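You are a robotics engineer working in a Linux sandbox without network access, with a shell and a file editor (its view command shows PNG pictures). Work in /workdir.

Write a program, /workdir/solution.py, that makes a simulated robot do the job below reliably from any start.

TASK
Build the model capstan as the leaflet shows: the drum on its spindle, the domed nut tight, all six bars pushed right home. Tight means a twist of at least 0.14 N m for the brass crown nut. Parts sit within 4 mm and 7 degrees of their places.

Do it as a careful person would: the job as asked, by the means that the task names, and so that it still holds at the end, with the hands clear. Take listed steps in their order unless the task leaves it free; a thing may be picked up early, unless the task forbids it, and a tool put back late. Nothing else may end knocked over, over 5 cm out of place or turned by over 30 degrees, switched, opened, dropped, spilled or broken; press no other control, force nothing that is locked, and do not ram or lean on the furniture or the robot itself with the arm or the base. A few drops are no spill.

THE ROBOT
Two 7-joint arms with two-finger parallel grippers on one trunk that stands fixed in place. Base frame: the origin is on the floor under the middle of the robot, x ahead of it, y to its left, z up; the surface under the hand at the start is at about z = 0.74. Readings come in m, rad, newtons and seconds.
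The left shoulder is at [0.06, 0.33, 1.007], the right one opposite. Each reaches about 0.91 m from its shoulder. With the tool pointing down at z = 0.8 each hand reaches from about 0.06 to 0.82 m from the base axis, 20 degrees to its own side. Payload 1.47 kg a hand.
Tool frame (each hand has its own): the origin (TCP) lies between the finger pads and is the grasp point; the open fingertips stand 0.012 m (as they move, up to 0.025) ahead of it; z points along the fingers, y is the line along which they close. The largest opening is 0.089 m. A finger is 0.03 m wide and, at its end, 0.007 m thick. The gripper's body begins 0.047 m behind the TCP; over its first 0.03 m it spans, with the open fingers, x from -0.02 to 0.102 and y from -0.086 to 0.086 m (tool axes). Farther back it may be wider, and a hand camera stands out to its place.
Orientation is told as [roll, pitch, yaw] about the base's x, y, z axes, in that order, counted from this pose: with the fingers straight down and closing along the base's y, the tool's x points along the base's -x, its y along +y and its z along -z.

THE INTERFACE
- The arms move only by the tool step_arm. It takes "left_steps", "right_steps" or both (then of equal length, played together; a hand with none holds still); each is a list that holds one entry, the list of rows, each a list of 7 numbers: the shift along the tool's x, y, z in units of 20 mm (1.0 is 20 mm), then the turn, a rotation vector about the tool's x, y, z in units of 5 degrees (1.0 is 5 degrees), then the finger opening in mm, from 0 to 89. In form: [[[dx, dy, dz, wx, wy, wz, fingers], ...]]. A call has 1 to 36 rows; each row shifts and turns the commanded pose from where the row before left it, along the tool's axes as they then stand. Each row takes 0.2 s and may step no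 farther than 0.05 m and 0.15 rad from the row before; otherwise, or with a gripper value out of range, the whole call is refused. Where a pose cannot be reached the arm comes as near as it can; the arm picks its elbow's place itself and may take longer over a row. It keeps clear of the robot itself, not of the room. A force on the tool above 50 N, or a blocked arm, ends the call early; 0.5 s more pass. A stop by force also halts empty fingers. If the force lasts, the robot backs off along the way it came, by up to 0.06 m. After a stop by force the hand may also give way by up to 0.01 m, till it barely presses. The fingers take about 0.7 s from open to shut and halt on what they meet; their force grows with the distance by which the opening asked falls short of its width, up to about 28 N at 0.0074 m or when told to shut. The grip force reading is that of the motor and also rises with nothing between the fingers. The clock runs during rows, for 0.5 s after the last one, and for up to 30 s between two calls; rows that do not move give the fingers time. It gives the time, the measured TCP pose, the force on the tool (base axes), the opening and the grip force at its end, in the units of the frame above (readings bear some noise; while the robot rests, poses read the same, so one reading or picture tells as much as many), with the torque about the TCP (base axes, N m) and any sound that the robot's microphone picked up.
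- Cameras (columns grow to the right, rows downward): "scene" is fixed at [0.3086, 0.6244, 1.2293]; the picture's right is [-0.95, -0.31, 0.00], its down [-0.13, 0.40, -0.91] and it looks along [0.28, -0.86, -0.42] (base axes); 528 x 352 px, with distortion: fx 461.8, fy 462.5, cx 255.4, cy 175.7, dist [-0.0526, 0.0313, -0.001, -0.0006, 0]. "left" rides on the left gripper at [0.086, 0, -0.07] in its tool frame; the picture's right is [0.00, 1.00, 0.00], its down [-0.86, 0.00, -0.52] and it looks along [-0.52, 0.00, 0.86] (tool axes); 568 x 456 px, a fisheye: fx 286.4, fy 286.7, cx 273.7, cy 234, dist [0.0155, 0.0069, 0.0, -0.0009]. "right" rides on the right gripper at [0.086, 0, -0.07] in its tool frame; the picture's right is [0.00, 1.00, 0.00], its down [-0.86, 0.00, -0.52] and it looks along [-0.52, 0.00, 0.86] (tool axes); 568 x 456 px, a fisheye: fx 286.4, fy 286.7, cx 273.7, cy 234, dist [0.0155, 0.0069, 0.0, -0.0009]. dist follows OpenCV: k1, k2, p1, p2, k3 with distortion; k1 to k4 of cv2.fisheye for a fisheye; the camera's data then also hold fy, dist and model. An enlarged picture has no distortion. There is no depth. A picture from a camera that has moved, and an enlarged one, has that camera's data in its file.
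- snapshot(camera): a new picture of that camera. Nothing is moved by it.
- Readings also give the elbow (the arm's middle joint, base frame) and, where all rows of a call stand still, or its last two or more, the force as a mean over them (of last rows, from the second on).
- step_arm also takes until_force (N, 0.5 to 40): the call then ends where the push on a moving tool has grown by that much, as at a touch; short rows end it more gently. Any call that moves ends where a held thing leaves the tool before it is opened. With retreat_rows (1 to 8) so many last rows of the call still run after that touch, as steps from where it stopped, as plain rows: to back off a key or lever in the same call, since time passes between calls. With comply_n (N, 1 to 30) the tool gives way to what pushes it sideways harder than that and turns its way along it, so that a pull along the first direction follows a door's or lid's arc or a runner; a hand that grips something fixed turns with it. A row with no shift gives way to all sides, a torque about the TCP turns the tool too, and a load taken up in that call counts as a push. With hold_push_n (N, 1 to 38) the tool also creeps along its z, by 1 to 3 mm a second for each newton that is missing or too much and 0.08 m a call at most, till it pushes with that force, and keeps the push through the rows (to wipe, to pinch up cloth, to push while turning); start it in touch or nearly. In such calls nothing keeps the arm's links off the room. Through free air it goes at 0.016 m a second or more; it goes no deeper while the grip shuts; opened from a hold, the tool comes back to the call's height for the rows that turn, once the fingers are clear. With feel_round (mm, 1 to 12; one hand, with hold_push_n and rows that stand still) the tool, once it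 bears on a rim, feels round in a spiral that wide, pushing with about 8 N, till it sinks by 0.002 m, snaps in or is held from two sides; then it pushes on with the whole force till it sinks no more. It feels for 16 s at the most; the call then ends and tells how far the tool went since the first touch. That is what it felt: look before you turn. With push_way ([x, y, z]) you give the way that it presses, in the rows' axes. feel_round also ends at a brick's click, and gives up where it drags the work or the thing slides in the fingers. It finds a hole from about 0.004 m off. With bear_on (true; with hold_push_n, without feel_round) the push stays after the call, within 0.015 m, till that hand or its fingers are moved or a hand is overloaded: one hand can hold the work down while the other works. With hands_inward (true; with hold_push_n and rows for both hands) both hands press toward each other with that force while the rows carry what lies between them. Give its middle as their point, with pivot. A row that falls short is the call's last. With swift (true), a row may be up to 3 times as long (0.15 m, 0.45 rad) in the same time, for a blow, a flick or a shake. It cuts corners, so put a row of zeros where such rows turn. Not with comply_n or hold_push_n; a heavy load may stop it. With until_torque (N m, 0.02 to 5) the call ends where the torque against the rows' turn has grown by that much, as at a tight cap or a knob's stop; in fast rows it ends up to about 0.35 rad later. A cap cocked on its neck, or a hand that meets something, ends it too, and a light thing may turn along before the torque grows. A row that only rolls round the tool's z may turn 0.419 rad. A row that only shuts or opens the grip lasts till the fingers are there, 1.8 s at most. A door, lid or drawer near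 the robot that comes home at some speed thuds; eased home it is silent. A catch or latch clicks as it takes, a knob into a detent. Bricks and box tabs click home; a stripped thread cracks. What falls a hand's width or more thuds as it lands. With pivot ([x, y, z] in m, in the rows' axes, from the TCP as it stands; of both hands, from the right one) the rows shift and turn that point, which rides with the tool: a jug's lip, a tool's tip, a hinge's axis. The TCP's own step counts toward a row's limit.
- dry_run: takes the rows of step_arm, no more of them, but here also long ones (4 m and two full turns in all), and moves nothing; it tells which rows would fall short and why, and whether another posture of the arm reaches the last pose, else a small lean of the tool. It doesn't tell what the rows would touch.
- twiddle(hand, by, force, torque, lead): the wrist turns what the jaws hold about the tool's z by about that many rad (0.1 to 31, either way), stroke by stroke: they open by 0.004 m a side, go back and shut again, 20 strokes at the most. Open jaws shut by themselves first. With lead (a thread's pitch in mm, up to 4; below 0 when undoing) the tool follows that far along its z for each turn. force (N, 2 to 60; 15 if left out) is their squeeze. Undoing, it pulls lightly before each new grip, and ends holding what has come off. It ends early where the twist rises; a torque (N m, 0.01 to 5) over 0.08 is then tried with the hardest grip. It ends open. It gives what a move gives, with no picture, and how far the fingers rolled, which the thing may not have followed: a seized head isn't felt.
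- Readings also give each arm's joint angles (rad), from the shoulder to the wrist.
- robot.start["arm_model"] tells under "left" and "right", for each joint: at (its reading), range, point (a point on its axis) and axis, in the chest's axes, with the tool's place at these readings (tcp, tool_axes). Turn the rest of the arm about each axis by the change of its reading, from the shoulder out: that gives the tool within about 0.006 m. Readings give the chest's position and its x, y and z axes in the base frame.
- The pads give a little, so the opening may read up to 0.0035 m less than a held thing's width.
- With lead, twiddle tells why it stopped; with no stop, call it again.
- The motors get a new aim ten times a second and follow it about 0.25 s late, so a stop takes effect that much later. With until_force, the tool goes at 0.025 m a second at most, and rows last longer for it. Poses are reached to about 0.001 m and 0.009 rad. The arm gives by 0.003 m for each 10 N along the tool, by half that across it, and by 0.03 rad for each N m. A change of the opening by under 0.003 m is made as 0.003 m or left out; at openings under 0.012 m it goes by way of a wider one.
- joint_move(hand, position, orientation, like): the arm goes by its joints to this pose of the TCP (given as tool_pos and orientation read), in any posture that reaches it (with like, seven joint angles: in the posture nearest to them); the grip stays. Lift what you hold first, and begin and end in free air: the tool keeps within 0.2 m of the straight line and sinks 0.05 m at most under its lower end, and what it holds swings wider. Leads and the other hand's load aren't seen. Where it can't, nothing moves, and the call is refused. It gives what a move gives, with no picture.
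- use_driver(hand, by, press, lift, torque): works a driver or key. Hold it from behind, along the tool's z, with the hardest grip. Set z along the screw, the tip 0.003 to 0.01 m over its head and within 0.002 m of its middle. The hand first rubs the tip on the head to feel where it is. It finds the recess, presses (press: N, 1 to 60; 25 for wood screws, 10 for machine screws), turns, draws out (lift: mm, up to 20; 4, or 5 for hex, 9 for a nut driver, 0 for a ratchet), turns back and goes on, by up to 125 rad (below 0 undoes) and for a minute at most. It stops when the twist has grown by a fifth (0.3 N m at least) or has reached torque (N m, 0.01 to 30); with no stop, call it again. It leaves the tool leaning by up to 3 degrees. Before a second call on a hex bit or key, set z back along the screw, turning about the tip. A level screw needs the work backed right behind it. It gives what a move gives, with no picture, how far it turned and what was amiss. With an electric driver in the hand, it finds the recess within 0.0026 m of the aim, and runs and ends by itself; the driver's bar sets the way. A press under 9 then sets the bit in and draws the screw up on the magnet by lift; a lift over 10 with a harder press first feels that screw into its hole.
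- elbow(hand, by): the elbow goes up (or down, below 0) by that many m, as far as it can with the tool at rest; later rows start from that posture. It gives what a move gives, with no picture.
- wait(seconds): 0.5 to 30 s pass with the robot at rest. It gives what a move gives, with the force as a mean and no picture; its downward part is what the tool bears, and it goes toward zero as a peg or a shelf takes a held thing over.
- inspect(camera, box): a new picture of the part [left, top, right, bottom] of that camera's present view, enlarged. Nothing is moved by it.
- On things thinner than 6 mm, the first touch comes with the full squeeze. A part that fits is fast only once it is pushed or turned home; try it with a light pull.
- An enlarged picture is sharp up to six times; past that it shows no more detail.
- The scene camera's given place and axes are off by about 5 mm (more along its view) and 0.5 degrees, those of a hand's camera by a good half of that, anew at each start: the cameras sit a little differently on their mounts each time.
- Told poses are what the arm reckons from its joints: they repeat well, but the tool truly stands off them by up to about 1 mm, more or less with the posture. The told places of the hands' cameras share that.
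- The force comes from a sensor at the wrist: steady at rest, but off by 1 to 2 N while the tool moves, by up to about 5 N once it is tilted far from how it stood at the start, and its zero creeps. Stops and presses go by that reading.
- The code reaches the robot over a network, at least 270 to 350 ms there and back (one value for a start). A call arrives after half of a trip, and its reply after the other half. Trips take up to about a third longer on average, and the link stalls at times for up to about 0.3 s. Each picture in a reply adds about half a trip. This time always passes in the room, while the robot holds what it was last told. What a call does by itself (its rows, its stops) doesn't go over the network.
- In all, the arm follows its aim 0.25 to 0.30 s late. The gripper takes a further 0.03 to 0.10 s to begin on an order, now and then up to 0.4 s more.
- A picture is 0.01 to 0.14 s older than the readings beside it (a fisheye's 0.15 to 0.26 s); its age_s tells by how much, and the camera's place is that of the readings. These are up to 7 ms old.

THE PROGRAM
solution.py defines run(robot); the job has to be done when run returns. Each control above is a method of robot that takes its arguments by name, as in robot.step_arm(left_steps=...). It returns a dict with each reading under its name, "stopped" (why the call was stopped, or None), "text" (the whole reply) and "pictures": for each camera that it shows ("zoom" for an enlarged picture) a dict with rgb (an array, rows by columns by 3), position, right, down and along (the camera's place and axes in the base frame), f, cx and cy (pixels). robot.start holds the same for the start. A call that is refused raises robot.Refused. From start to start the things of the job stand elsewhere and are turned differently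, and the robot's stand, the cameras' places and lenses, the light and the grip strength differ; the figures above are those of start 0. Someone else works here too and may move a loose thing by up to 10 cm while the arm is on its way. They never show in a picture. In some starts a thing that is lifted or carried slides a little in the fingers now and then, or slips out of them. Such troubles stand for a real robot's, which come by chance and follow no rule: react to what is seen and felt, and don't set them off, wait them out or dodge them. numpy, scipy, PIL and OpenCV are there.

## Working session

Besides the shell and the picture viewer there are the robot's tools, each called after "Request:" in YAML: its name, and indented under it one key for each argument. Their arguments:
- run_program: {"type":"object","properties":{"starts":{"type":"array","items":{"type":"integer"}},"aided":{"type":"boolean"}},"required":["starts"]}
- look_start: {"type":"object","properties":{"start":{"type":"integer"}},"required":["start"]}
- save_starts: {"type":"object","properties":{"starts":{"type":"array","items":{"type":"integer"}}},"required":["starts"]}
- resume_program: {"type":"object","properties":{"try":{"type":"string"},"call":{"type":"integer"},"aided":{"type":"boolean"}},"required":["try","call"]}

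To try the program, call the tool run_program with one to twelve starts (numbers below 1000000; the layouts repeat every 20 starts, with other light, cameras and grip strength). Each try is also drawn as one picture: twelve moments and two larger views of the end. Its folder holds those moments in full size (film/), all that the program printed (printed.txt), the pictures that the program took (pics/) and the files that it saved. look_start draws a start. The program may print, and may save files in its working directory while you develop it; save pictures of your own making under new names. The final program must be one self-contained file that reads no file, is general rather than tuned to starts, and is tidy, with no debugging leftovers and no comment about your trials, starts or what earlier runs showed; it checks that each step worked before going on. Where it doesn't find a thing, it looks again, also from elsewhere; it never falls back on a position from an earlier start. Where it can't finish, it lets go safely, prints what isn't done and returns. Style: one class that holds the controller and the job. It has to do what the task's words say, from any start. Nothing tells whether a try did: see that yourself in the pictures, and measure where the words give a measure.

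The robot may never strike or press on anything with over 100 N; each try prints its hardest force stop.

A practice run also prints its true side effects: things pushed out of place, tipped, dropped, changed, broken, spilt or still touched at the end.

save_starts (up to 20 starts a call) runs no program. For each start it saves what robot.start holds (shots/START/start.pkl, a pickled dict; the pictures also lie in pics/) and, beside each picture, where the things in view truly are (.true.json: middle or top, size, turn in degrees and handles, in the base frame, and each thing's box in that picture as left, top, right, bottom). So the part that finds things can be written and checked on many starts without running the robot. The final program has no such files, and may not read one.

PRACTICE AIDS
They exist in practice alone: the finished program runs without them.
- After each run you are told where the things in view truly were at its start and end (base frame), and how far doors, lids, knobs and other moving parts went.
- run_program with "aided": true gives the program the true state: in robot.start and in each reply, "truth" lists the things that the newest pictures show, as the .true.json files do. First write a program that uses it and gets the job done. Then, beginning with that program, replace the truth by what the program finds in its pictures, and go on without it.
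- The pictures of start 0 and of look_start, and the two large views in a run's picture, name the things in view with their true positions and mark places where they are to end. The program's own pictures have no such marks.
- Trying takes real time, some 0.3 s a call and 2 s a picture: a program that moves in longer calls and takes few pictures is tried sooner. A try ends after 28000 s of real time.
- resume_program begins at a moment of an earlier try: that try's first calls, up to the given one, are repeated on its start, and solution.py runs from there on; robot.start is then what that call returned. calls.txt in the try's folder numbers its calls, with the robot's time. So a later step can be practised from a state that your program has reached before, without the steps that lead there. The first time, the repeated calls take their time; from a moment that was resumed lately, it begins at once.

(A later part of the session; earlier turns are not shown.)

```bash
cd /workdir; ls; ls dev runs; wc dev/ctl.py; cat runs/015_start0/events.txt | head -150
```

```text
dev
pics
runs
shots
solution.py
start0
dev:
a.png
aided.py
aidedlib.py
b.png
bundle.py
ctl.py
data.py
dims.py
ld.py
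lib.py
logs.py
mk.sh
mont.py
off.py
summ.py
t1.py
t2.py
t3.py
t4.py
t5.py
t6.py
t7.py
t8.py
t9.py
track.py
vis.py
wrap.py

runs:
002_start1
003_start0
004_start0
005_start0
006_start0
007_start0
008_start0
009_start19
010_start19
011_start16
011_start19
011_start5
012_start16
013_start16
014_start0
014_start10
014_start3
014_start7
015_start0
  976  5762 49518 dev/ctl.py
   3.8 #3 find_base capstan q0.18 [ 0.5103 -0.0559  0.7712] err [ 0.5 -3.9 -2.2] tilt 0/0.0 
   3.8 #3 find_base disc q0.95 [ 0.5118 -0.0573  0.7654] err [-0.7 -5.6  3.5] tilt 0/0.0 
   3.8 #4 drum_is_seated capstan q0.17 [ 0.5105 -0.0559  0.7711] err [ 0.3 -3.9 -2.1] tilt 0/0.0 
   3.8 #6 find_drum drum q0.73 [0.5544 0.0983 0.7369] err [-1.2 -6.1  3.1] tilt 0/0.0 
  17.9 #9 calibrate drum q0.73 [0.5519 0.1036 0.74  ] err [ 0.1 -0.4  0. ] tilt 0/0.0 [ 0.5  4.7 -3.7 -1.4  2.8 -0.1]
  23.4 #10 pick drum q0.74 [0.5516 0.1035 0.7399] err [ 0.6 -0.2 -0.2] tilt 0/0.0 
  39.5 #11 sight_base disc q0.95 [ 0.5097 -0.0516  0.7689] err [ 0.4  0.4 -0.1] tilt 0/0.0 
  39.5 #12 sight_held drum q0.58 [ 0.5111 -0.0577  0.8796] err [ 1.   0.2 -0.1] tilt 0/0.7 
  39.5 held [31.5  0.4 58.9] slid [ 0.2  0.4 -0.2] [ 0.2  0.7 -0. ]
  51.5 > touch stopped in row 24 (left hand): the force on the tool changed by as much as was asked; the commanded pose now l [0.5075, -0.0515, 0.8681] [1.3, -0.2, -1.4]
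  74.0 > lower_on_spindle the left tool went since the first touch: [-0.0012, -0.0007, -0.0007] [0.5064, -0.0523, 0.8348] [-1.1, -2.6, 2.5]
  75.4 > touch stopped in row 3 (left hand): the force on the tool changed by as much as was asked; the commanded pose now li [0.5063, -0.0523, 0.8348] [0.1, -2.7, -0.3]
  79.5 #14 find_base capstan q0.85 [ 0.5078 -0.0525  0.7684] err [0.5 0.4 0.4] tilt 0/0.0 
  79.5 #15 drum_is_seated capstan q0.85 [ 0.5077 -0.0524  0.7684] err [0.6 0.5 0.3] tilt 0/0.0 
  92.0 #16 sight_base capstan q0.73 [ 0.5062 -0.054   0.7687] err [0.3 2.  0.3] tilt 0/0.0 
 104.1 #19 calibrate capstan q0.86 [ 0.5077 -0.0525  0.769 ] err [-0.3  0.5  0. ] tilt 0/0.0 [-0.1 -1.5 -0.8  0.4 -0.9  0. ]
 108.2 #20 sight_base capstan q0.73 [ 0.5075 -0.0528  0.769 ] err [-0.4  0.3  0. ] tilt 0/0.0 
 108.2 #21 nut_height nut q0.04 [ 0.5075 -0.0528  0.8461] err [-117.3  -51.9 -106.7] tilt 0/0.0 
 108.2 #23 find_nut nut q0.15 [ 0.5287 -0.0051  0.7398] err [-153.7  -89.2   -0.3] tilt 0/0.0 
 108.2 #24 find_nut nut q0.85 [ 0.5035 -0.1807  0.7444] err [-0.5  0.3 -4.9] tilt 0/0.0 
 108.2 shine 1.49
 114.5 #25 pick nut q0.65 [ 0.5038 -0.1793  0.74  ] err [-1.6  0.2 -0.5] tilt 0/0.0 
 129.6 #26 sight_base capstan q0.76 [ 0.5076 -0.0525  0.7691] err [-0.6  0.3 -0.1] tilt 0/0.0 
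 129.6 #27 sight_held nut q0.38 [ 0.5082 -0.0531  0.875 ] err [-0.9 -0.3  1.5] tilt 0/0.2 
 129.6 held [ 1.2 -0.5 29.1] slid [ 0.8 -0.5  1.2] [0. 0. 0.]
 138.3 > touch stopped in row 8 (right hand): the force on the tool changed by as much as was asked; the commanded pose now l [0.5067, -0.0513, 0.8794] [-0.4, -0.1, 0.5]
 144.5 #28 sight_base capstan q0.75 [ 0.5071 -0.0533  0.769 ] err [ 0.4  0.1 -0. ] tilt 0/0.0 
 144.5 #29 nut_height nut q0.24 [ 0.5071 -0.0534  0.8449] err [0.4 0.  6.6] tilt 0/0.0 
 144.5 #31 find_nut nut q0.13 [ 0.5302 -0.0055  0.741 ] err [-35.4 -39.3 110.5] tilt 0/0.0 
 144.5 #32 find_nut nut q0.15 [ 0.497  -0.007   0.7384] err [-46.2  -7.9 113.2] tilt 0/0.0 
 144.5 #33 find_nut nut q0.21 [0.5438 0.084  0.7408] err [-113.6  -84.9  110.8] tilt 0/0.0 
 152.3 #35 find_nut nut q0.40 [0.4894 0.1457 0.7393] err [-199.    19.   111.5] tilt 0/0.0 
 152.3 #36 find_nut nut q0.30 [0.4962 0.0098 0.7384] err [-63.1  11.  112.8] tilt 0/0.0 
 152.3 #37 find_nut nut q0.71 [0.6359 0.2648 0.7418] err [-319.3 -126.4  108. ] tilt 0/0.0 
 152.3 shine 0.22
 158.4 #39 find_nut nut q0.37 [0.5314 0.0024 0.741 ] err [-56.  -24.3 110.2] tilt 0/0.0 
 158.4 #40 find_nut nut q0.39 [0.5453 0.0211 0.7388] err [-74.9 -38.  112.3] tilt 0/0.0 
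 158.4 #41 find_nut nut q0.34 [0.8588 0.1044 0.7386] err [-161.  -350.7  111.2] tilt 0/0.0 
 164.5 #43 find_nut nut q0.37 [0.6099 0.086  0.7391] err [-163.7   57.2  111.8] tilt 0/0.0 
 164.5 #44 find_nut nut q0.38 [0.5961 0.0627 0.742 ] err [-139.1   45.7  109. ] tilt 0/0.0 
 164.5 #45 find_nut nut q0.24 [ 0.5374 -0.0178  0.7391] err [-45.2  12.5 112.2] tilt 0/0.0 
 171.4 #47 find_nut nut q0.44 [0.4213 0.0457 0.7394] err [-121.    49.   112.4] tilt 0/0.0 
 171.4 #48 find_nut nut q0.34 [ 0.4792 -0.0111  0.7411] err [-48.6  12.4 110.5] tilt 0/0.0 
 171.4 #49 find_nut nut q0.40 [0.4361 0.0301 0.742 ] err [-101.5   40.   109.7] tilt 0/0.0 
 178.8 #51 find_nut nut q0.74 [0.5707 0.1746 0.7369] err [-235.1   23.6  114.7] tilt 0/0.0 
 178.8 shine 0.30
 178.8 #52 find_nut nut q0.54 [0.5382 0.0635 0.7446] err [-119.9   13.3  107. ] tilt 0/0.0 
 178.8 shine 0.34
 178.8 #53 find_nut nut q0.79 [0.5672 0.1619 0.7429] err [-222.1   22.2  108.7] tilt 0/0.0 
 178.8 shine 0.28
 178.8 PROBLEM the crown nut is not in sight ['mount_nut', 'place_nut', 'find']
 186.3 #54 sight_base capstan q0.74 [ 0.5074 -0.0531  0.7691] err [ 0.3 -0.3 -0.1] tilt 0/0.0 
 186.3 #55 nut_height nut q0.25 [ 0.5073 -0.0531  0.8511] err [ 0.2 -0.2  0.4] tilt 0/0.0 
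 186.3 #57 find_nut nut q0.14 [ 0.5259 -0.0064  0.7405] err [-37.  -35.2 110.6] tilt 0/0.0 
 186.3 #58 find_nut nut q0.13 [ 0.4975 -0.0083  0.7391] err [-45.8  -8.1 112.1] tilt 0/0.0 
 186.3 #59 find_nut nut q0.18 [0.543  0.082  0.7404] err [-112.6  -84.   110.2] tilt 0/0.0 
 194.1 #61 find_nut nut q0.44 [0.4878 0.1481 0.7386] err [-201.    19.9  112.8] tilt 0/0.0 
 194.1 #62 find_nut nut q0.34 [0.496  0.033  0.7448] err [-85.9  11.4 106.6] tilt 0/0.0 
 194.1 #63 find_nut nut q0.65 [0.4861 0.1201 0.7405] err [-173.    21.6  111. ] tilt 0/0.0 
 194.1 shine 0.59
 203.2 #64 pick nut q0.00 [0.4861 0.1201 0.74  ] err [-166.1  -54.1  110.8] tilt 0/0.0 
 203.2 PROBLEM the part is no longer where it was seen ['mount_nut', 'place_nut', 'pick']
 210.7 #65 sight_base capstan q0.74 [ 0.5071 -0.0529  0.7691] err [-0.1 -0.1 -0.1] tilt 0/0.0 
 210.7 #66 nut_height nut q0.24 [ 0.5071 -0.0529  0.8445] err [-0.1 -0.1  7. ] tilt 0/0.0 
 210.7 #68 find_nut nut q0.16 [ 0.5288 -0.0059  0.7411] err [-35.7 -37.8 110.4] tilt 0/0.0 
 210.7 #69 find_nut nut q0.13 [ 0.4961 -0.006   0.7374] err [-48.   -7.4 114. ] tilt 0/0.0 
 210.7 #70 find_nut nut q0.62 [0.6364 0.2659 0.7413] err [-246.7 -240.   110. ] tilt 0/0.0 
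 210.7 shine 0.10
 218.6 #72 find_nut nut q0.41 [0.4863 0.1472 0.7393] err [-199.8   19.2  113.1] tilt 0/0.0 
 218.6 #73 find_nut nut q0.29 [0.4948 0.0113 0.7379] err [-63.9  11.4 113.9] tilt 0/0.0 
 218.6 #74 find_nut nut q0.72 [0.6359 0.2647 0.7417] err [-316.6 -131.   110.5] tilt 0/0.0 
 218.6 shine 0.20
 224.7 #76 find_nut nut q0.36 [0.5317 0.0016 0.7427] err [-54.  -25.2 108.9] tilt 0/0.0 
 224.7 #77 find_nut nut q0.40 [0.5443 0.0219 0.7385] err [-74.3 -37.9 113.2] tilt 0/0.0 
 224.7 #78 find_nut nut q0.29 [0.8691 0.1    0.7414] err [-150.7 -363.1  110. ] tilt 0/0.0 
 230.9 #80 find_nut nut q0.35 [0.6124 0.0817 0.7382] err [-163.3   51.1  113.2] tilt 0/0.0 
 230.9 #81 find_nut nut q0.23 [0.5482 0.0063 0.743 ] err [-67.5  25.7 108.5] tilt 0/0.0 
 230.9 #82 find_nut nut q0.39 [0.5953 0.0643 0.7414] err [-139.3   46.6  110. ] tilt 0/0.0 
 237.8 #84 find_nut nut q0.41 [0.4299 0.0522 0.7397] err [-124.    38.9  112.3] tilt 0/0.0 
 237.8 #85 find_nut nut q0.33 [ 0.4778 -0.0108  0.7401] err [-48.8  14.2 111.6] tilt 0/0.0 
 237.8 #86 find_nut nut q0.41 [0.4347 0.0299 0.7418] err [-101.4   41.7  110.1] tilt 0/0.0 
 245.1 #88 find_nut nut q0.31 [0.5506 0.0639 0.7446] err [-125.     0.4  106.6] tilt 0/0.0 
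 245.1 #89 find_nut nut q0.75 [0.5683 0.1763 0.7371] err [-236.4   23.6  114. ] tilt 0/0.0 
 245.1 shine 0.32
 245.1 #90 find_nut nut q0.23 [0.5336 0.043  0.7371] err [-99.5   9.  114.2] tilt 0/0.0 
 245.1 PROBLEM the crown nut is not in sight ['mount_nut', 'place_nut', 'find']
 252.6 #91 sight_base capstan q0.75 [ 0.5073 -0.0533  0.769 ] err [ 0.4 -0.1  0. ] tilt 0/0.0 
 252.6 #92 nut_height nut q0.27 [ 0.5074 -0.0534  0.8445] err [ 0.5 -0.2  7. ] tilt 0/0.0 
 252.6 #94 find_nut nut q0.16 [ 0.5296 -0.0065  0.741 ] err [-35.  -38.1 110.5] tilt 0/0.0 
 252.6 #95 find_nut nut q0.17 [ 0.497  -0.0094  0.7394] err [-44.2  -6.7 112.1] tilt 0/0.0 
 252.6 #96 find_nut nut q0.61 [0.6363 0.2645 0.7414] err [-248.  -236.7  110.1] tilt 0/0.0 
 252.6 shine 0.14
 260.5 #98 find_nut nut q0.40 [0.4881 0.1489 0.7387] err [-200.7   20.4  114.6] tilt 0/0.0 
 260.5 #99 find_nut nut q0.28 [0.4957 0.0113 0.7379] err [-63.3  12.  114.1] tilt 0/0.0 
 260.5 #100 find_nut nut q0.71 [0.5737 0.2652 0.7419] err [-317.5  -64.5  112.7] tilt 0/0.0 
 260.5 shine 0.19
 266.6 #102 find_nut nut q0.34 [0.5302 0.0024 0.741 ] err [-55.  -22.9 110.8] tilt 0/0.0 
 266.6 #103 find_nut nut q0.35 [0.5438 0.0209 0.7392] err [-73.6 -36.4 112.7] tilt 0/0.0 
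 266.6 #104 find_nut nut q0.29 [0.8684 0.1    0.7411] err [-154.5 -360.6  111.1] tilt 0/0.0 
 272.7 #106 find_nut nut q0.39 [0.6084 0.0844 0.74  ] err [-161.    57.1  111.5] tilt 0/0.0 
 272.7 #107 find_nut nut q0.43 [0.594  0.065  0.7409] err [-138.1   49.1  110.6] tilt 0/0.0 
 272.7 #108 find_nut nut q0.27 [ 0.5579 -0.0059  0.7423] err [-68.6  10.5 109.2] tilt 0/0.0 
 279.7 #110 find_nut nut q0.42 [0.4224 0.0449 0.74  ] err [-119.2   49.5  112. ] tilt 0/0.0 
 279.7 #111 find_nut nut q0.35 [ 0.4794 -0.0114  0.7412] err [-47.7  13.2 110.5] tilt 0/0.0 
 279.7 #112 find_nut nut q0.41 [0.4364 0.03   0.7421] err [-100.5   41.   109.8] tilt 0/0.0 
 287.1 #114 find_nut nut q0.36 [0.5492 0.0641 0.7444] err [-123.6    3.   108. ] tilt 0/0.0 
 287.1 #115 find_nut nut q0.23 [0.559  0.0785 0.7378] err [-140.6   -0.9  114.7] tilt 0/0.0 
 287.1 #116 find_nut nut q0.35 [0.5731 0.199  0.7417] err [-258.    29.7  111.7] tilt 0/0.0 
 287.1 PROBLEM the crown nut is not in sight ['mount_nut', 'place_nut', 'find']
 294.6 #117 sight_base capstan q0.74 [ 0.5073 -0.0532  0.769 ] err [ 0.3 -0.2 -0. ] tilt 0/0.0 
 294.6 #118 nut_height nut q0.20 [ 0.5072 -0.0531  0.8514] err [ 0.2 -0.2  0.1] tilt 0/0.0 
 294.6 #120 find_nut nut q0.18 [ 0.5023 -0.0009  0.7391] err [-49.9 -15.5 112.4] tilt 0/0.0 
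 294.6 #121 find_nut nut q0.62 [0.6364 0.2647 0.7415] err [-246.8 -238.6  109.3] tilt 0/0.0 
 294.6 shine 0.09
 302.0 #123 find_nut nut q0.44 [0.4887 0.1471 0.739 ] err [-200.5   20.1  111.4] tilt 0/0.0 
 302.0 #124 find_nut nut q0.27 [0.496  0.0106 0.7382] err [-64.1  11.9 112.9] tilt 0/0.0 
 302.0 #125 find_nut nut q0.74 [0.5738 0.2653 0.7419] err [-319.2  -64.4  108.3] tilt 0/0.0 
 302.0 shine 0.17
 308.1 #127 find_nut nut q0.39 [0.5453 0.0217 0.7391] err [-75.5 -37.4 112.2] tilt 0/0.0 
 308.1 #128 find_nut nut q0.39 [0.5314 0.003  0.7411] err [-56.7 -23.6 110.2] tilt 0/0.0 
 308.1 #129 find_nut nut q0.33 [0.859  0.1044 0.7387] err [-160.  -350.7  113.4] tilt 0/0.0 
 314.4 #131 find_nut nut q0.35 [0.6123 0.0795 0.7387] err [-161.8   51.1  112.1] tilt 0/0.0 
 314.4 #132 find_nut nut q0.44 [0.5943 0.0651 0.7407] err [-138.9   49.3  110.2] tilt 0/0.0 
 314.4 #133 find_nut nut q0.22 [ 0.8097 -0.0675  0.7394] err [-243.2 -181.2  111.5] tilt 0/0.0 
 321.3 #135 find_nut nut q0.45 [0.421  0.0461 0.7401] err [-121.3   50.3  111.3] tilt 0/0.0 
 321.3 #136 find_nut nut q0.41 [ 0.4785 -0.0105  0.7408] err [-49.4  13.8 110.7] tilt 0/0.0 
 321.3 #137 find_nut nut q0.43 [0.435  0.0309 0.7417] err [-102.4   41.8  109.7] tilt 0/0.0 
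 328.6 #139 find_nut nut q0.13 [0.5598 0.0421 0.738 ] err [-108.   -14.7  113.3] tilt 0/0.0 
 328.6 #140 find_nut nut q0.74 [0.5707 0.1763 0.7368] err [-237.    23.5  114.3] tilt 0/0.0 
 328.6 shine 0.32
 328.6 #141 find_nut nut q0.78 [0.5669 0.1633 0.7429] err [-223.6   22.4  108.1] tilt 0/0.0 
 328.6 shine 0.32
 328.6 PROBLEM the crown nut is not in sight ['mount_nut', 'place_nut', 'find']
 336.2 #142 sight_base capstan q0.75 [ 0.5072 -0.0531  0.769 ] err [ 0.2 -0.2 -0. ] tilt 0/0.0 
 336.2 #143 nut_height nut q0.19 [ 0.5073 -0.0531  0.8447] err [ 0.2 -0.2  6.8] tilt 0/0.0 
 336.2 #145 find_nut nut q0.15 [ 0.496  -0.0086  0.7395] err [-45.9  -6.7 111.8] tilt 0/0.0 
 336.2 #146 find_nut nut q0.64 [0.6365 0.2654 0.7413] err [-247.7 -239.2  108.3] tilt 0/0.0 
 336.2 shine 0.11
 343.4 #148 find_nut nut q0.43 [0.4876 0.1476 0.739 ] err [-200.8   20.6  111.9] tilt 0/0.0 
 343.4 #149 find_nut nut q0.29 [0.4959 0.0334 0.7442] err [-86.6  11.7 107. ] tilt 0/0.0 
 343.4 #150 find_nut nut q0.64 [0.4856 0.1199 0.7408] err [-173.2   22.4  110.2] tilt 0/0.0 
 343.4 shine 0.55
 352.6 #151 pick nut q0.00 [0.4856 0.1199 0.74  ] err [-166.1  -54.9  110.4] tilt 0/0.0 
 352.6 PROBLEM the part is no longer where it was seen ['mount_nut', 'place_nut', 'pick']
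 359.9 #152 sight_base capstan q0.74 [ 0.5072 -0.0529  0.7691] err [ 0.  -0.3 -0.1] tilt 0/0.0 
 359.9 #153 nut_height nut q0.22 [ 0.5073 -0.0529  0.851 ] err [ 0.  -0.3  0.5] tilt 0/0.0 
 359.9 #155 find_nut nut q0.17 [ 0.4978 -0.006   0.7382] err [-46.9  -8.1 113.5] tilt 0/0.0 
 359.9 #156 find_nut nut q0.17 [ 0.5308 -0.0043  0.7404] err [-36.1 -39.4 111.4] tilt 0/0.0 
 359.9 #157 find_nut nut q0.24 [0.5597 0.067  0.7369] err [-91.7 -92.7 115.5] tilt 0/0.0 
 367.8 #159 find_nut nut q0.44 [0.4883 0.1516 0.7389] err [-203.9   19.7  113.7] tilt 0/0.0 
```

```bash
cd /workdir; sed -n 1,520p dev/ctl.py
```

```text
"""Builds the model capstan: drum on the spindle, crown nut tight, six bars pushed home.

The left hand mounts the drum; the right hand does the nut and the bars, and turns the drum by
each new bar to bring the next socket round. Parts are found by colour in the hand cameras' wide
pictures and then measured, on the table and in the fingers, by fitting their outlines to enlarged
pictures. A pose is a pair (position, axes) in the base frame; lengths are in m, angles in rad.
"""
import cv2
import numpy as np
from scipy.spatial.transform import Rotation

LEFT, RIGHT = "left", "right"
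UP = np.array([0.0, 0.0, 1.0])
LEVEL = np.eye(3)
FINGERS_DOWN = np.diag([-1.0, 1.0, -1.0])
LIGHT, RED, YELLOW = np.eye(3)  # the channels of a view's colour maps
WOOD = YELLOW + 0.3 * LIGHT

SHOULDER = {LEFT: np.array([0.06, 0.33, 1.007]), RIGHT: np.array([0.06, -0.33, 1.007])}
REACH = 0.703  # from the shoulder, on the level, with the fingers straight down
POSTURE = {LEFT: [0.6, 0, 0, 1.9, 0, 1.2, -2.3], RIGHT: [0, 0, 0, 1.8, 0, 1.3, 1.5]}
LOOKOUTS = {  # x, y and yaw of the hand for wide pictures
    LEFT: [(0.48, 0.06, 0.2), (0.58, 0.10, 1.0), (0.36, 0.16, 0.2), (0.50, -0.05, 0.3)],
    RIGHT: [(0.55, -0.32, 1.57), (0.45, -0.10, 1.57), (0.40, -0.25, 0.6), (0.62, -0.15, 1.9),
            (0.42, -0.42, 1.2)],
}
PARKING = {LEFT: (0.34, 0.36, 0.7), RIGHT: (0.55, -0.32, 1.57)}
LEAST_SWING = 0.35  # the least yaw of a hand from its arm's direction
WRIST = 0.24  # from the TCP back to the wrist
CLEAR = 0.90  # an empty hand at this height passes over everything on the table
HIGH = 1.0  # height of the hands at lookouts and when parked

TABLE = 0.74
DECK, DECK_HALF = TABLE + 0.025, 0.085
DISC_RADIUS = 0.0348
SEAT = TABLE + 0.029  # top of the black disc that the drum stands on
SPINDLE_TIP = TABLE + 0.116
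DRUM_RADIUS, DRUM_HEIGHT = 0.0286, 0.076
SOCKET = SEAT + 0.0632  # height of the sockets' middles
NUT_TIGHT = SEAT + DRUM_HEIGHT + 0.001  # underside of the nut when it is run down
NUT_TWIST = 0.22
BAR_HALF = 0.055
BAR_HOME = 0.066  # from the drum's axis to the middle of a bar that is right home
BAR_WIDTH, NUT_WIDTH = 0.01, 0.026
DROOP = 0.052  # how far a bar sags in its socket
SIXTH = np.pi / 3

# How far a guessed pose may be off: three shifts and three turns, in the thing's own axes.
STANDING = (0.01, 0.01, 0.0003, 0, 0, 0)
STANDING_ROUGHLY = (0.01, 0.01, 0.005, 0, 0, 0)
LYING = (0.01, 0.01, 0.006, 0, 0.01, 0.1)
CAMERA_PLAY = (0.004, 0.004, 0.004, 0.002, 0.002, 0.002)

MAP_STEP = 0.002
MAP = np.stack(np.meshgrid(np.arange(0.16, 0.90, MAP_STEP), np.arange(-0.58, 0.40, MAP_STEP), [0.0],
                           indexing="ij"), -1)[:, :, 0]


def turn(vector):
    return Rotation.from_rotvec(vector).as_matrix()


def turn_between(first, second):
    """The rotation vector, in the first axes, that leads to the second axes."""
    return Rotation.from_matrix(first.T @ second).as_rotvec()


def tool_axes(yaw, pitch=0.0, roll=0.0):
    return Rotation.from_euler("xyz", [roll, pitch, yaw]).as_matrix() @ FINGERS_DOWN


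def heading(angle):
    return np.array([np.cos(angle), np.sin(angle), 0.0])


def bearing(vector):
    return np.arctan2(vector[1], vector[0])


def span(vector):
    return np.hypot(vector[0], vector[1])


def at(point, z):
    return np.array([point[0], point[1], z])


def wrap(angle, period=2 * np.pi):
    return (angle + period / 2) % period - period / 2


def ramp(value, low, high):
    return np.clip((value - low) / (high - low), 0, 1)


def ring(radius, z, angles):
    return np.column_stack([radius * np.cos(angles), radius * np.sin(angles), np.full(len(angles), z)])


def compose(outer, inner):
    return outer[0] + outer[1] @ inner[0], outer[1] @ inner[1]


def invert(pose):
    return -pose[1].T @ pose[0], pose[1].T


class CapstanBuilder:
    """The controller and the job. A step that goes wrong raises RuntimeError and is tried again."""

    def __init__(self, robot):
        self.robot = robot
        self.now = dict(robot.start)
        self.aim = {hand: self.pose(hand) for hand in SHOULDER}
        self.opening = {hand: 89.0 for hand in SHOULDER}
        self.mount_error = {hand: np.zeros(6) for hand in SHOULDER}
        self.calibrated = set()
        self.lens = {hand: self.as_view(hand, robot.start["pictures"][hand]) for hand in SHOULDER}
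        self.in_hand = {}  # the pose of what a hand holds, in its tool frame
        self.picked_at = {}
        self.hanging = {}  # how far a held thing hangs below the fingertips
        self.axis = None  # the middle of the disc's top
        self.planks = 0.0
        self.nut_stopped = False

    # ---------------------------------------------------------------- pictures

    def as_view(self, hand, picture):
        """A picture as maps of log brightness, redness and yellowness, with its camera."""
        rgb = np.log(cv2.GaussianBlur(picture["rgb"].astype(np.float32), (0, 0), 0.7) + 8)
        view = {
            "maps": np.dstack([rgb.mean(2), rgb[..., 0] - rgb[..., 1], rgb[..., 1] - rgb[..., 2]]),
            "eye": np.array(picture["position"]),
            "axes": np.column_stack([picture[name] for name in ("right", "down", "along")]),
            "focus": np.array([picture["f"], picture.get("fy", picture["f"])]),
            "middle": np.array([picture["cx"], picture["cy"]]),
            "fisheye": picture["dist"] if picture.get("model") == "fisheye" else None,
            "tool": self.pose(hand),
        }
        return self.remounted(view, self.mount_error[hand])

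    @staticmethod
    def remounted(view, error):
        """The view with its camera shifted and turned on the hand by these six numbers."""
        axes = view["tool"][1]
        return {**view, "eye": view["eye"] + axes @ error[:3], "axes": turn(axes @ error[3:]) @ view["axes"]}

    @staticmethod
    def project(view, points):
        local = (points - view["eye"]) @ view["axes"]
        if view["fisheye"] is None:
            scale = 1 / np.maximum(local[..., 2], 1e-4)
        else:
            radius = np.hypot(local[..., 0], local[..., 1]) + 1e-12
            angle = np.arctan2(radius, local[..., 2])
            scale = angle * np.polyval([*view["fisheye"][::-1], 1], angle ** 2) / radius
        return view["middle"] + view["focus"] * local[..., :2] * scale[..., None]

    @staticmethod
    def within(view, pixels):
        return np.all((pixels > 3) & (pixels < np.array(view["maps"].shape[1::-1]) - 4), axis=-1)

    @staticmethod
    def sample(maps, pixels):
        grid = pixels.astype(np.float32).reshape(len(pixels), -1, 2)
        values = cv2.remap(maps, grid, None, cv2.INTER_LINEAR, borderMode=cv2.BORDER_REPLICATE)
        return values.reshape(pixels.shape[:-1] + (3,))

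    def look(self, hand):
        return self.as_view(hand, self.read(self.robot.snapshot(camera=hand))["pictures"][hand])

    def zoom(self, hand, outline, pose, margin=0.012):
        """An enlarged picture of the thing that is expected at this pose."""
        lens = self.lens[hand]
        place, axes = compose(compose(lens["tool"], invert(self.pose(hand))), pose)
        points = outline(axes.T @ (lens["eye"] - place))[0] @ axes.T + place
        pixels = self.project(lens, points[:, None] + margin * np.vstack([LEVEL, -LEVEL])).reshape(-1, 2)
        size = np.array(lens["maps"].shape[1::-1])
        side = int(np.clip(np.ptp(pixels, axis=0).max(), 95, size.min()))
        corner = np.clip((pixels.min(0) + pixels.max(0) - side) / 2, 0, size - side).astype(int)
        reply = self.robot.inspect(camera=hand, box=[*corner.tolist(), *(corner + side).tolist()])
        return self.as_view(hand, self.read(reply)["pictures"]["zoom"])

    # ---------------------------------------------------------------- outlines
    # Given the eye's place in a part's own frame, an outline lists points on the part's visible
    # edges, a second point just along each edge, and the colour that is stronger on its left.

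    @staticmethod
    def rim(eye, radius, z, colour, share=0.9):
        """The side of a circle round the z axis that faces the eye."""
        half = share * np.arccos(min(1.0, radius / max(span(eye), 1e-6)))
        angles = bearing(eye) + np.linspace(-half, half, 36)
        return np.array([ring(radius, z, angles), ring(radius, z, angles + 0.01), np.tile(colour, (36, 1))])

    @staticmethod
    def silhouette(eye, corners, colour, count):
        """The border of the convex body with these corners."""
        rays = corners - eye
        ahead = rays.mean(0) / np.linalg.norm(rays.mean(0))
        right = np.cross(ahead, LEVEL[np.argmin(np.abs(ahead))])
        flat = rays @ np.column_stack([right, np.cross(ahead, right)]) / (rays @ ahead)[:, None]
        order = cv2.convexHull((1000 * flat).astype(np.float32), clockwise=True, returnPoints=False).ravel()
        order = np.append(order, order[0])
        way = np.append(0, np.cumsum(np.linalg.norm(np.diff(flat[order], axis=0), axis=1)))
        stops = (np.arange(count) + 0.5) / count
        points = [np.column_stack([np.interp(stops + step, way / way[-1], c) for c in corners[order].T])
                  for step in (0, 1e-4)]
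        return np.array([*points, np.tile(colour, (count, 1))])

    def turned(self, eye, profile, colour, count=80):
        """The border of a convex body with this profile (radius, z) round the z axis."""
        angles = np.arange(48) * np.pi / 24
        return self.silhouette(eye, np.vstack([ring(*level, angles) for level in profile]), colour, count)

    def head_outline(self, eye):
        bands = [self.rim(eye, DRUM_RADIUS, z, side * YELLOW)
                 for z, side in ((0.0526, 1), (0.0580, -1), (0.0678, 1), (0.0728, -1))]
        top = self.turned(eye, [(0.0289, 0.0731), (0.0253, DRUM_HEIGHT)], RED)
        return np.hstack([*bands, top[:, top[0, :, :2] @ eye[:2] < 0]])

    def drum_outline(self, eye):
        return np.hstack([self.head_outline(eye), self.rim(eye, 0.0268, 0, -LIGHT)])

    def capstan_outline(self, eye):
        """The drum's head over the disc, as they stand when the drum is seated."""
        return np.hstack([self.head_outline(eye), self.rim(eye, DISC_RADIUS, DECK - SEAT, -LIGHT, 1.0)])

    def disc_outline(self, eye):
        return self.turned(eye, [(DISC_RADIUS, DECK - SEAT), (DISC_RADIUS, 0)], -LIGHT)

    def nut_outline(self, eye):
        dome = [(0.0128 * np.cos(a), 0.0067 + 0.0106 * np.sin(a)) for a in np.linspace(0, np.pi / 2, 10)]
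        return self.turned(eye, [(0.0127, 0), *dome], YELLOW)

    def flat_nut_outline(self, eye):
        return self.turned(eye, [(0.0125, 0), (0.0125, 0.016)], YELLOW)

    def bar_outline(self, eye):
        signs = np.array([(x, y, z) for x in (-1, 1) for y in (-1, 1) for z in (-1, 1)])
        corners = np.vstack([signs * (BAR_HALF - 0.002, 0.0052, 0.005), signs * (BAR_HALF, 0.0039, 0.0038)])
        border = self.silhouette(eye, corners, WOOD, 120)
        ends = border[:, np.abs(border[0, :, 0]) > BAR_HALF - 0.0021]
        return np.hstack([border, ends, ends])

    def bar_end_outline(self, eye):
        """The outer end of a bar in the drum, which is seen against the table."""
        border = self.bar_outline(eye)
        return border[:, border[0, :, 0] < -0.02]

    # ---------------------------------------------------------------- fitting

    def lay(self, view, outline, pose):
        """The outline's points that fall in the picture, with pixel, normal and colour."""
        place, axes = pose
        points, onward, colours = outline(axes.T @ (view["eye"] - place))
        pixels = self.project(view, points @ axes.T + place)
        along = self.project(view, onward @ axes.T + place) - pixels
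        normals = along[:, ::-1] * (1, -1) / (np.linalg.norm(along, axis=1)[:, None] + 1e-12)
        seen = self.within(view, pixels)
        return points[seen], pixels[seen], normals[seen], colours[seen]

    def best_shift(self, view, pixels, normals, colours, reach):
        """The shift of a whole outline, within so many pixels, that meets the most edges."""
        step = max(2.0, reach / 14)
        maps = cv2.GaussianBlur(view["maps"], (0, 0), 0.6 * step)
        steps = np.arange(-int(reach / step), int(reach / step) + 1) * step
        shifts = np.stack(np.meshgrid(steps, steps), -1).reshape(-1, 2)
        left, right = [self.sample(maps, (pixels + side * step * normals)[:, None] + shifts) for side in (1, -1)]
        score = np.clip(np.einsum("nsc,nc->ns", left - right, colours), -0.1, 0.4).mean(0)
        return shifts[np.argmax(score - 0.02 * (shifts ** 2).sum(1) / reach ** 2)]

    def nearest_edges(self, view, pixels, normals, colours, reach):
        """For each point, the distance along its normal to the likeliest edge, and that edge's weight."""
        steps = np.arange(-reach - 4.0, reach + 5)
        lines = pixels[:, None] + steps[:, None] * normals[:, None]
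        sideways = (normals[:, ::-1] * (2, -2))[:, None]
        values = sum(self.sample(view["maps"], lines + side * sideways) for side in (-1, 0, 1)) / 3
        kernel = np.array([[-0.15, -0.4, -0.45, 0, 0.45, 0.4, 0.15]])
        slope = cv2.filter2D(np.einsum("nsc,nc->ns", values, colours), -1, kernel)[:, 3:-3]
        before, here, after, steps = slope[:, :-2], slope[:, 1:-1], slope[:, 2:], steps[4:-4]
        peaks = (here >= before) & (here > after) & (here > 0.05)
        best = np.arange(len(pixels)), np.argmax(peaks * np.abs(here) ** 0.5 * 0.5 ** (steps / reach) ** 2, 1)
        fine = 0.5 * (before - after)[best] / np.minimum((before - 2 * here + after)[best], -1e-6)
        return steps[best[1]] + np.clip(fine, -0.5, 0.5), peaks[best] * ramp(here[best], 0, 0.2)

    def fit(self, views, outline, pose, spread, search=0.012, mount_spread=(0,) * 6):
        """Fits an outline to pictures, from a guessed pose that may be off by about spread.

        spread holds three shifts and three turns in the part's axes; mount_spread frees the camera's
        place on the hand too. Returns the pose, the share of the outline that lies on edges, and the
        camera's correction.
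        """
        spread = np.array([*spread, *mount_spread], float)
        free = np.diag(spread)[spread > 0]

        def state(guess):
            change = guess @ free
            return compose(pose, (change[:3], turn(change[3:6]))), [self.remounted(v, change[6:]) for v in views]

        def misses(guess, marks):
            (place, axes), moved = state(guess)
            return np.concatenate([((self.project(view, points @ axes.T + place) - edges) * normals).sum(1)
                                   for view, (points, edges, normals) in zip(moved, marks)])

        guess, unit = np.zeros(len(free)), np.eye(len(free))
        for reach in (None, 10, 6, 4, 3):
            trial, moved = state(guess)
            marks, weights = [], []
            for view in moved:
                points, pixels, normals, colours = self.lay(view, outline, trial)
                if len(points) < 20:
                    return pose, 0.0, np.zeros(6)
                if reach:
                    offsets, weight = self.nearest_edges(view, pixels, normals, colours, reach)
                else:
                    wide = search * view["focus"][0] / np.linalg.norm(trial[0] - view["eye"])
                    offsets = normals @ self.best_shift(view, pixels, normals, colours, wide)
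                    weight = np.full(len(points), 0.01)
                marks.append((points, pixels + offsets[:, None] * normals, normals))
                weights.append(weight)
            weights, miss = np.concatenate(weights), misses(guess, marks)
            slopes = np.column_stack([(misses(guess + 1e-3 * e, marks) - miss) / 1e-3 for e in unit])
            step = np.zeros(len(free))
            for scale in (reach or 1e4) / np.arange(1, 5):
                trust = slopes.T * weights / (1 + ((miss + slopes @ step) / scale) ** 2) ** 2 / 4
                step = np.linalg.solve(trust @ slopes + unit, -trust @ miss - guess)
            guess = guess + step
        share = np.mean(weights * (np.abs(miss + slopes @ step) < 2))
        return state(guess)[0], share, (guess @ free)[6:]

    def socket_angle(self, view, axis):
        """The direction of the drum's sockets, modulo a sixth of a turn, and how plainly they show."""
        angles = bearing(view["eye"] - axis) + np.radians(np.arange(-70, 70, 0.25))
        wall = np.array([ring(DRUM_RADIUS, SOCKET + z, angles) for z in np.linspace(-0.003, 0.003, 7)])
        light = self.sample(view["maps"], self.project(view, wall + at(axis, 0)))[..., 0].mean(0)
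        rise = np.convolve(light, np.repeat([1, 0, -1], [8, 3, 8]) / 8, "same")
        rise[:10] = rise[-10:] = 0
        half = int(np.degrees(np.arcsin(0.0055 / DRUM_RADIUS)) * 4)
        edges = np.clip(np.roll(rise, -half), 0, 0.8) ** 0.5 * np.clip(-np.roll(rise, half), 0, 0.8) ** 0.5
        edges[:half] = edges[-half:] = 0
        score = np.bincount(np.arange(len(angles)) % 240, edges)
        score = np.convolve(np.tile(score, 3), np.ones(5) / 5, "same")[240:480]
        return angles[np.argmax(score)], score.max()

    # ---------------------------------------------------------------- finding

    def from_above(self, view, z):
        """A wide picture redrawn on the level z of the map, in colours relative to the table's."""
        pixels = self.project(view, MAP + z * UP)
        rays = (MAP + z * UP - view["eye"]) @ view["tool"][1]
        seen = self.within(view, pixels) & (rays[..., 2] > -0.45 * rays[..., 0])
        colours = self.sample(view["maps"], pixels)
        shown = colours[::4, ::4][seen[::4, ::4]]
        table = np.median(shown[shown[:, 0] >= np.median(shown[:, 0])], axis=0)
        return np.moveaxis((colours - table) * seen[..., None], -1, 0).astype(np.float32)

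    @staticmethod
    def ring_mean(image, inner, outer):
        steps = np.arange(-int(outer / MAP_STEP), int(outer / MAP_STEP) + 1) * MAP_STEP
        radius = np.hypot(*np.meshgrid(steps, steps))
        kernel = ((radius >= inner) & (radius <= outer)).astype(np.float32)
        return cv2.filter2D(image, -1, kernel / kernel.sum(), borderType=cv2.BORDER_CONSTANT)

    @staticmethod
    def peaks(score, least, apart, most):
        """The map cells where a score peaks, best first."""
        score, cells = score.copy(), []
        while score.max() > least and len(cells) < most:
            cells.append(np.unravel_index(np.argmax(score), score.shape))
            score[np.linalg.norm(MAP - MAP[cells[-1]], axis=-1) < apart] = least
        return cells

    def spot_base(self, view):
        """Places where a wooden deck surrounds something that is not wood."""
        light, red, yellow = self.from_above(view, SEAT)
        wood = ramp(yellow, 0.1, 0.22) * ramp(red, 0.5, 0.35) * ramp(light, -0.9, -0.6)
        score = (self.ring_mean(wood, 0.042, 0.08) - self.ring_mean(wood, 0, 0.03)
                 - 0.5 * self.ring_mean(wood, 0.12, 0.135))
        return [(at(MAP[cell], SEAT), LEVEL) for cell in self.peaks(score, 0.3, 0.06, 2)]

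    def spot_drum(self, view, foot=TABLE):
        """Places of a round red top at the height of the standing drum's."""
        red = ramp(self.from_above(view, foot + DRUM_HEIGHT)[1], 0.3, 0.5)
        score = self.ring_mean(red, 0, 0.026) - self.ring_mean(red, 0.033, 0.042)
        return [(at(MAP[cell], foot), LEVEL) for cell in self.peaks(score, 0.3, 0.04, 3)]

    def spot_nut(self, view):
        """Places of small round brass things."""
        _, red, yellow = self.from_above(view, TABLE + 0.009)
        brass = ramp(yellow - red, 0.15, 0.4) * ramp(yellow, 0.35, 0.6)
        score = self.ring_mean(brass, 0, 0.011) - self.ring_mean(brass, 0.019, 0.026)
        return [(at(MAP[cell], TABLE), LEVEL) for cell in self.peaks(score, 0.25, 0.025, 5)]

    def spot_bars(self, view):
        """Poses of pale wooden strips of a bar's length and width."""
        z = TABLE + 0.017
        light, _, yellow = self.from_above(view, z)
        wood = np.clip(yellow, -0.05, 0.4) + 0.3 * np.clip(light, -0.6, 0.3)
        side = int(np.hypot(*wood.shape))
        best, yaw = np.zeros_like(wood), np.zeros_like(wood)
        for degrees in range(0, 180, 5):
            warp = cv2.getRotationMatrix2D((wood.shape[1] / 2, wood.shape[0] / 2), degrees, 1)
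            warp[:, 2] += (side - np.array(wood.shape[::-1])) / 2
            piece = cv2.blur(cv2.warpAffine(wood, warp, (side, side)), (13, 3))
            ridge = piece - np.maximum(np.roll(piece, 6, 0), np.roll(piece, -6, 0))
            parts = [np.roll(ridge, shift, 1) for shift in (-20, -7, 7, 20)]
            beyond = np.maximum(np.roll(ridge, 35, 1), np.roll(ridge, -35, 1)).clip(0)
            score = (np.mean(parts, 0) + np.min(parts, 0) - beyond) / 2
            score = cv2.warpAffine(score, warp, wood.shape[::-1], flags=cv2.INTER_LINEAR | cv2.WARP_INVERSE_MAP)
            yaw[score > best] = np.radians(90 - degrees)
            best = np.maximum(best, score)
        return [(at(MAP[cell], z), turn(yaw[cell] * UP)) for cell in self.peaks(best, 0.1, 0.03, 10)]

    def shine(self, view, nut):
        """How much the brightest spot on a nut outshines the rest: the crown nut is the polished one."""
        steps = np.linspace(-0.007, 0.007, 15)
        patch = np.stack([*np.meshgrid(steps, steps), np.full((15, 15), 0.011)], -1)
        light = self.sample(view["maps"], self.project(view, nut[0] + patch))[..., 0]
        return np.percentile(light, 99) - np.median(light)

    def find_base(self, hand, view):
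        for guess in self.spot_base(view):
            close = self.zoom(hand, self.capstan_outline, guess, 0.025)
            for outline in (self.capstan_outline, self.disc_outline):
                pose, share, _ = self.fit([close], outline, guess, STANDING_ROUGHLY, 0.025)
                if share > 0.55:
                    return at(pose[0], SEAT), LEVEL
        return None

    def find_drum(self, hand, view):
        for guess in self.spot_drum(view):
            close = self.zoom(hand, self.drum_outline, guess, 0.02)
            pose, share, _ = self.fit([close], self.drum_outline, guess, STANDING_ROUGHLY, 0.02)
            if share > 0.45:
                return at(pose[0], TABLE), LEVEL
        return None

    def find_nut(self, hand, view):
        for guess in sorted(self.spot_nut(view), key=lambda nut: -self.shine(view, nut))[:3]:
            close = self.zoom(hand, self.nut_outline, guess)
            pose, share, _ = self.fit([close], self.nut_outline, guess, STANDING_ROUGHLY)
            if share > 0.5 and self.shine(close, pose) > 0.4:
                return at(pose[0], TABLE), LEVEL
        return None

    def find_bar(self, hand, view):
        best, least = None, 0.78
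        for guess in self.spot_bars(view):
            ray = guess[0] - view["eye"]
            if span(view["eye"] + ray * (SOCKET - view["eye"][2]) / ray[2] - self.axis) > BAR_HOME + 0.03:
                pose, share, _ = self.fit([view], self.bar_outline, guess, LYING)
                if share > least and TABLE < pose[0][2] < DECK + 0.012:
                    best, least = pose, share
        return best

    def find(self, hand, name, finder):
        """Looks for a thing from where the hand is, then from one lookout after another."""
        for lookout in [None, *LOOKOUTS[hand]]:
            if lookout:
                self.travel(hand, (at(lookout, HIGH), tool_axes(lookout[2])))
            pose = finder(hand, self.look(hand))
            if pose is not None:
                return pose
        raise RuntimeError(f"the {name} is not in sight")

    def calibrate(self, hand, outline, pose):
        """Learns how the camera sits on the hand by looking at the drum from three sides."""
        if hand in self.calibrated:
            return pose
        views = []
        for swing in (0.6, 1.4, 2.2):
            place = self.short_of(hand, pose[0], 0.015) + 0.135 * UP
            self.travel(hand, (place, tool_axes(self.outward(hand, pose[0]) + swing)))
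            views.append(self.zoom(hand, outline, pose, 0.02))
        pose, share, error = self.fit(views, outline, pose, (0.01, 0.01, 0, 0, 0, 0), 0.02, CAMERA_PLAY)
        if share < 0.6:
            raise RuntimeError("the drum is not where it was seen")
        self.mount_error[hand] = error
        self.calibrated.add(hand)
        return pose

    def sight_base(self, hand, outline, station):
        """Measures the base from the pose station(), following it if it has been moved."""
        for _ in range(5):
            self.travel(hand, station())
            view = self.zoom(hand, outline, (self.axis, LEVEL))
            (place, _), share, _ = self.fit([view], outline, (self.axis, LEVEL), STANDING)
            if share < 0.45:
                self.axis = self.find(hand, "base", self.find_base)[0]
                continue
            self.axis, moved = at(place, SEAT), span(place - self.axis)
            if moved < 0.008:
                return view
        raise RuntimeError("the base cannot be made out")

    def sight_held(self, hand, outline, spread, least):
        """Measures how a thing now sits in the fingers."""
        guess = self.held(hand)
        view = self.zoom(hand, outline, guess, 0.01)
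        pose, share, _ = self.fit([view], outline, guess, spread)
        for tilt in (0.12, -0.12, 0.25, -0.25):
            if share < least + 0.15 and spread[4]:
                tilted = self.fit([view], outline, (guess[0], guess[1] @ turn([0, tilt, 0])), spread)
                pose, share = max((pose, share), tilted[:2], key=lambda result: result[1])
        if share < least:
            raise RuntimeError("it is not clear how the part sits in the fingers")
        self.in_hand[hand] = compose(invert(self.pose(hand)), pose)

    def plank_angle(self, view):
        """The direction of the seams in the deck."""
        steps = np.arange(-0.075, 0.075, 0.0005)
        patch = np.stack([*np.meshgrid(steps, steps), np.full((len(steps),) * 2, DECK - SEAT)], -1)
        light = self.sample(view["maps"], self.project(view, self.axis + patch))[..., 0]
        slope = cv2.Sobel(light, -1, 1, 0) + 1j * cv2.Sobel(light, -1, 0, 1)
        radius = np.hypot(patch[..., 0], patch[..., 1])
        slope = slope[(radius > 0.05) & (radius < 0.075)]
        return np.angle(np.sum(slope ** 2 / (np.abs(slope) ** 2 + 0.3))) / 2 + np.pi / 2

    def survey_bars(self):
        """Looks down on the capstan. Returns the angle and the radius of the middle of each bar in it."""
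```

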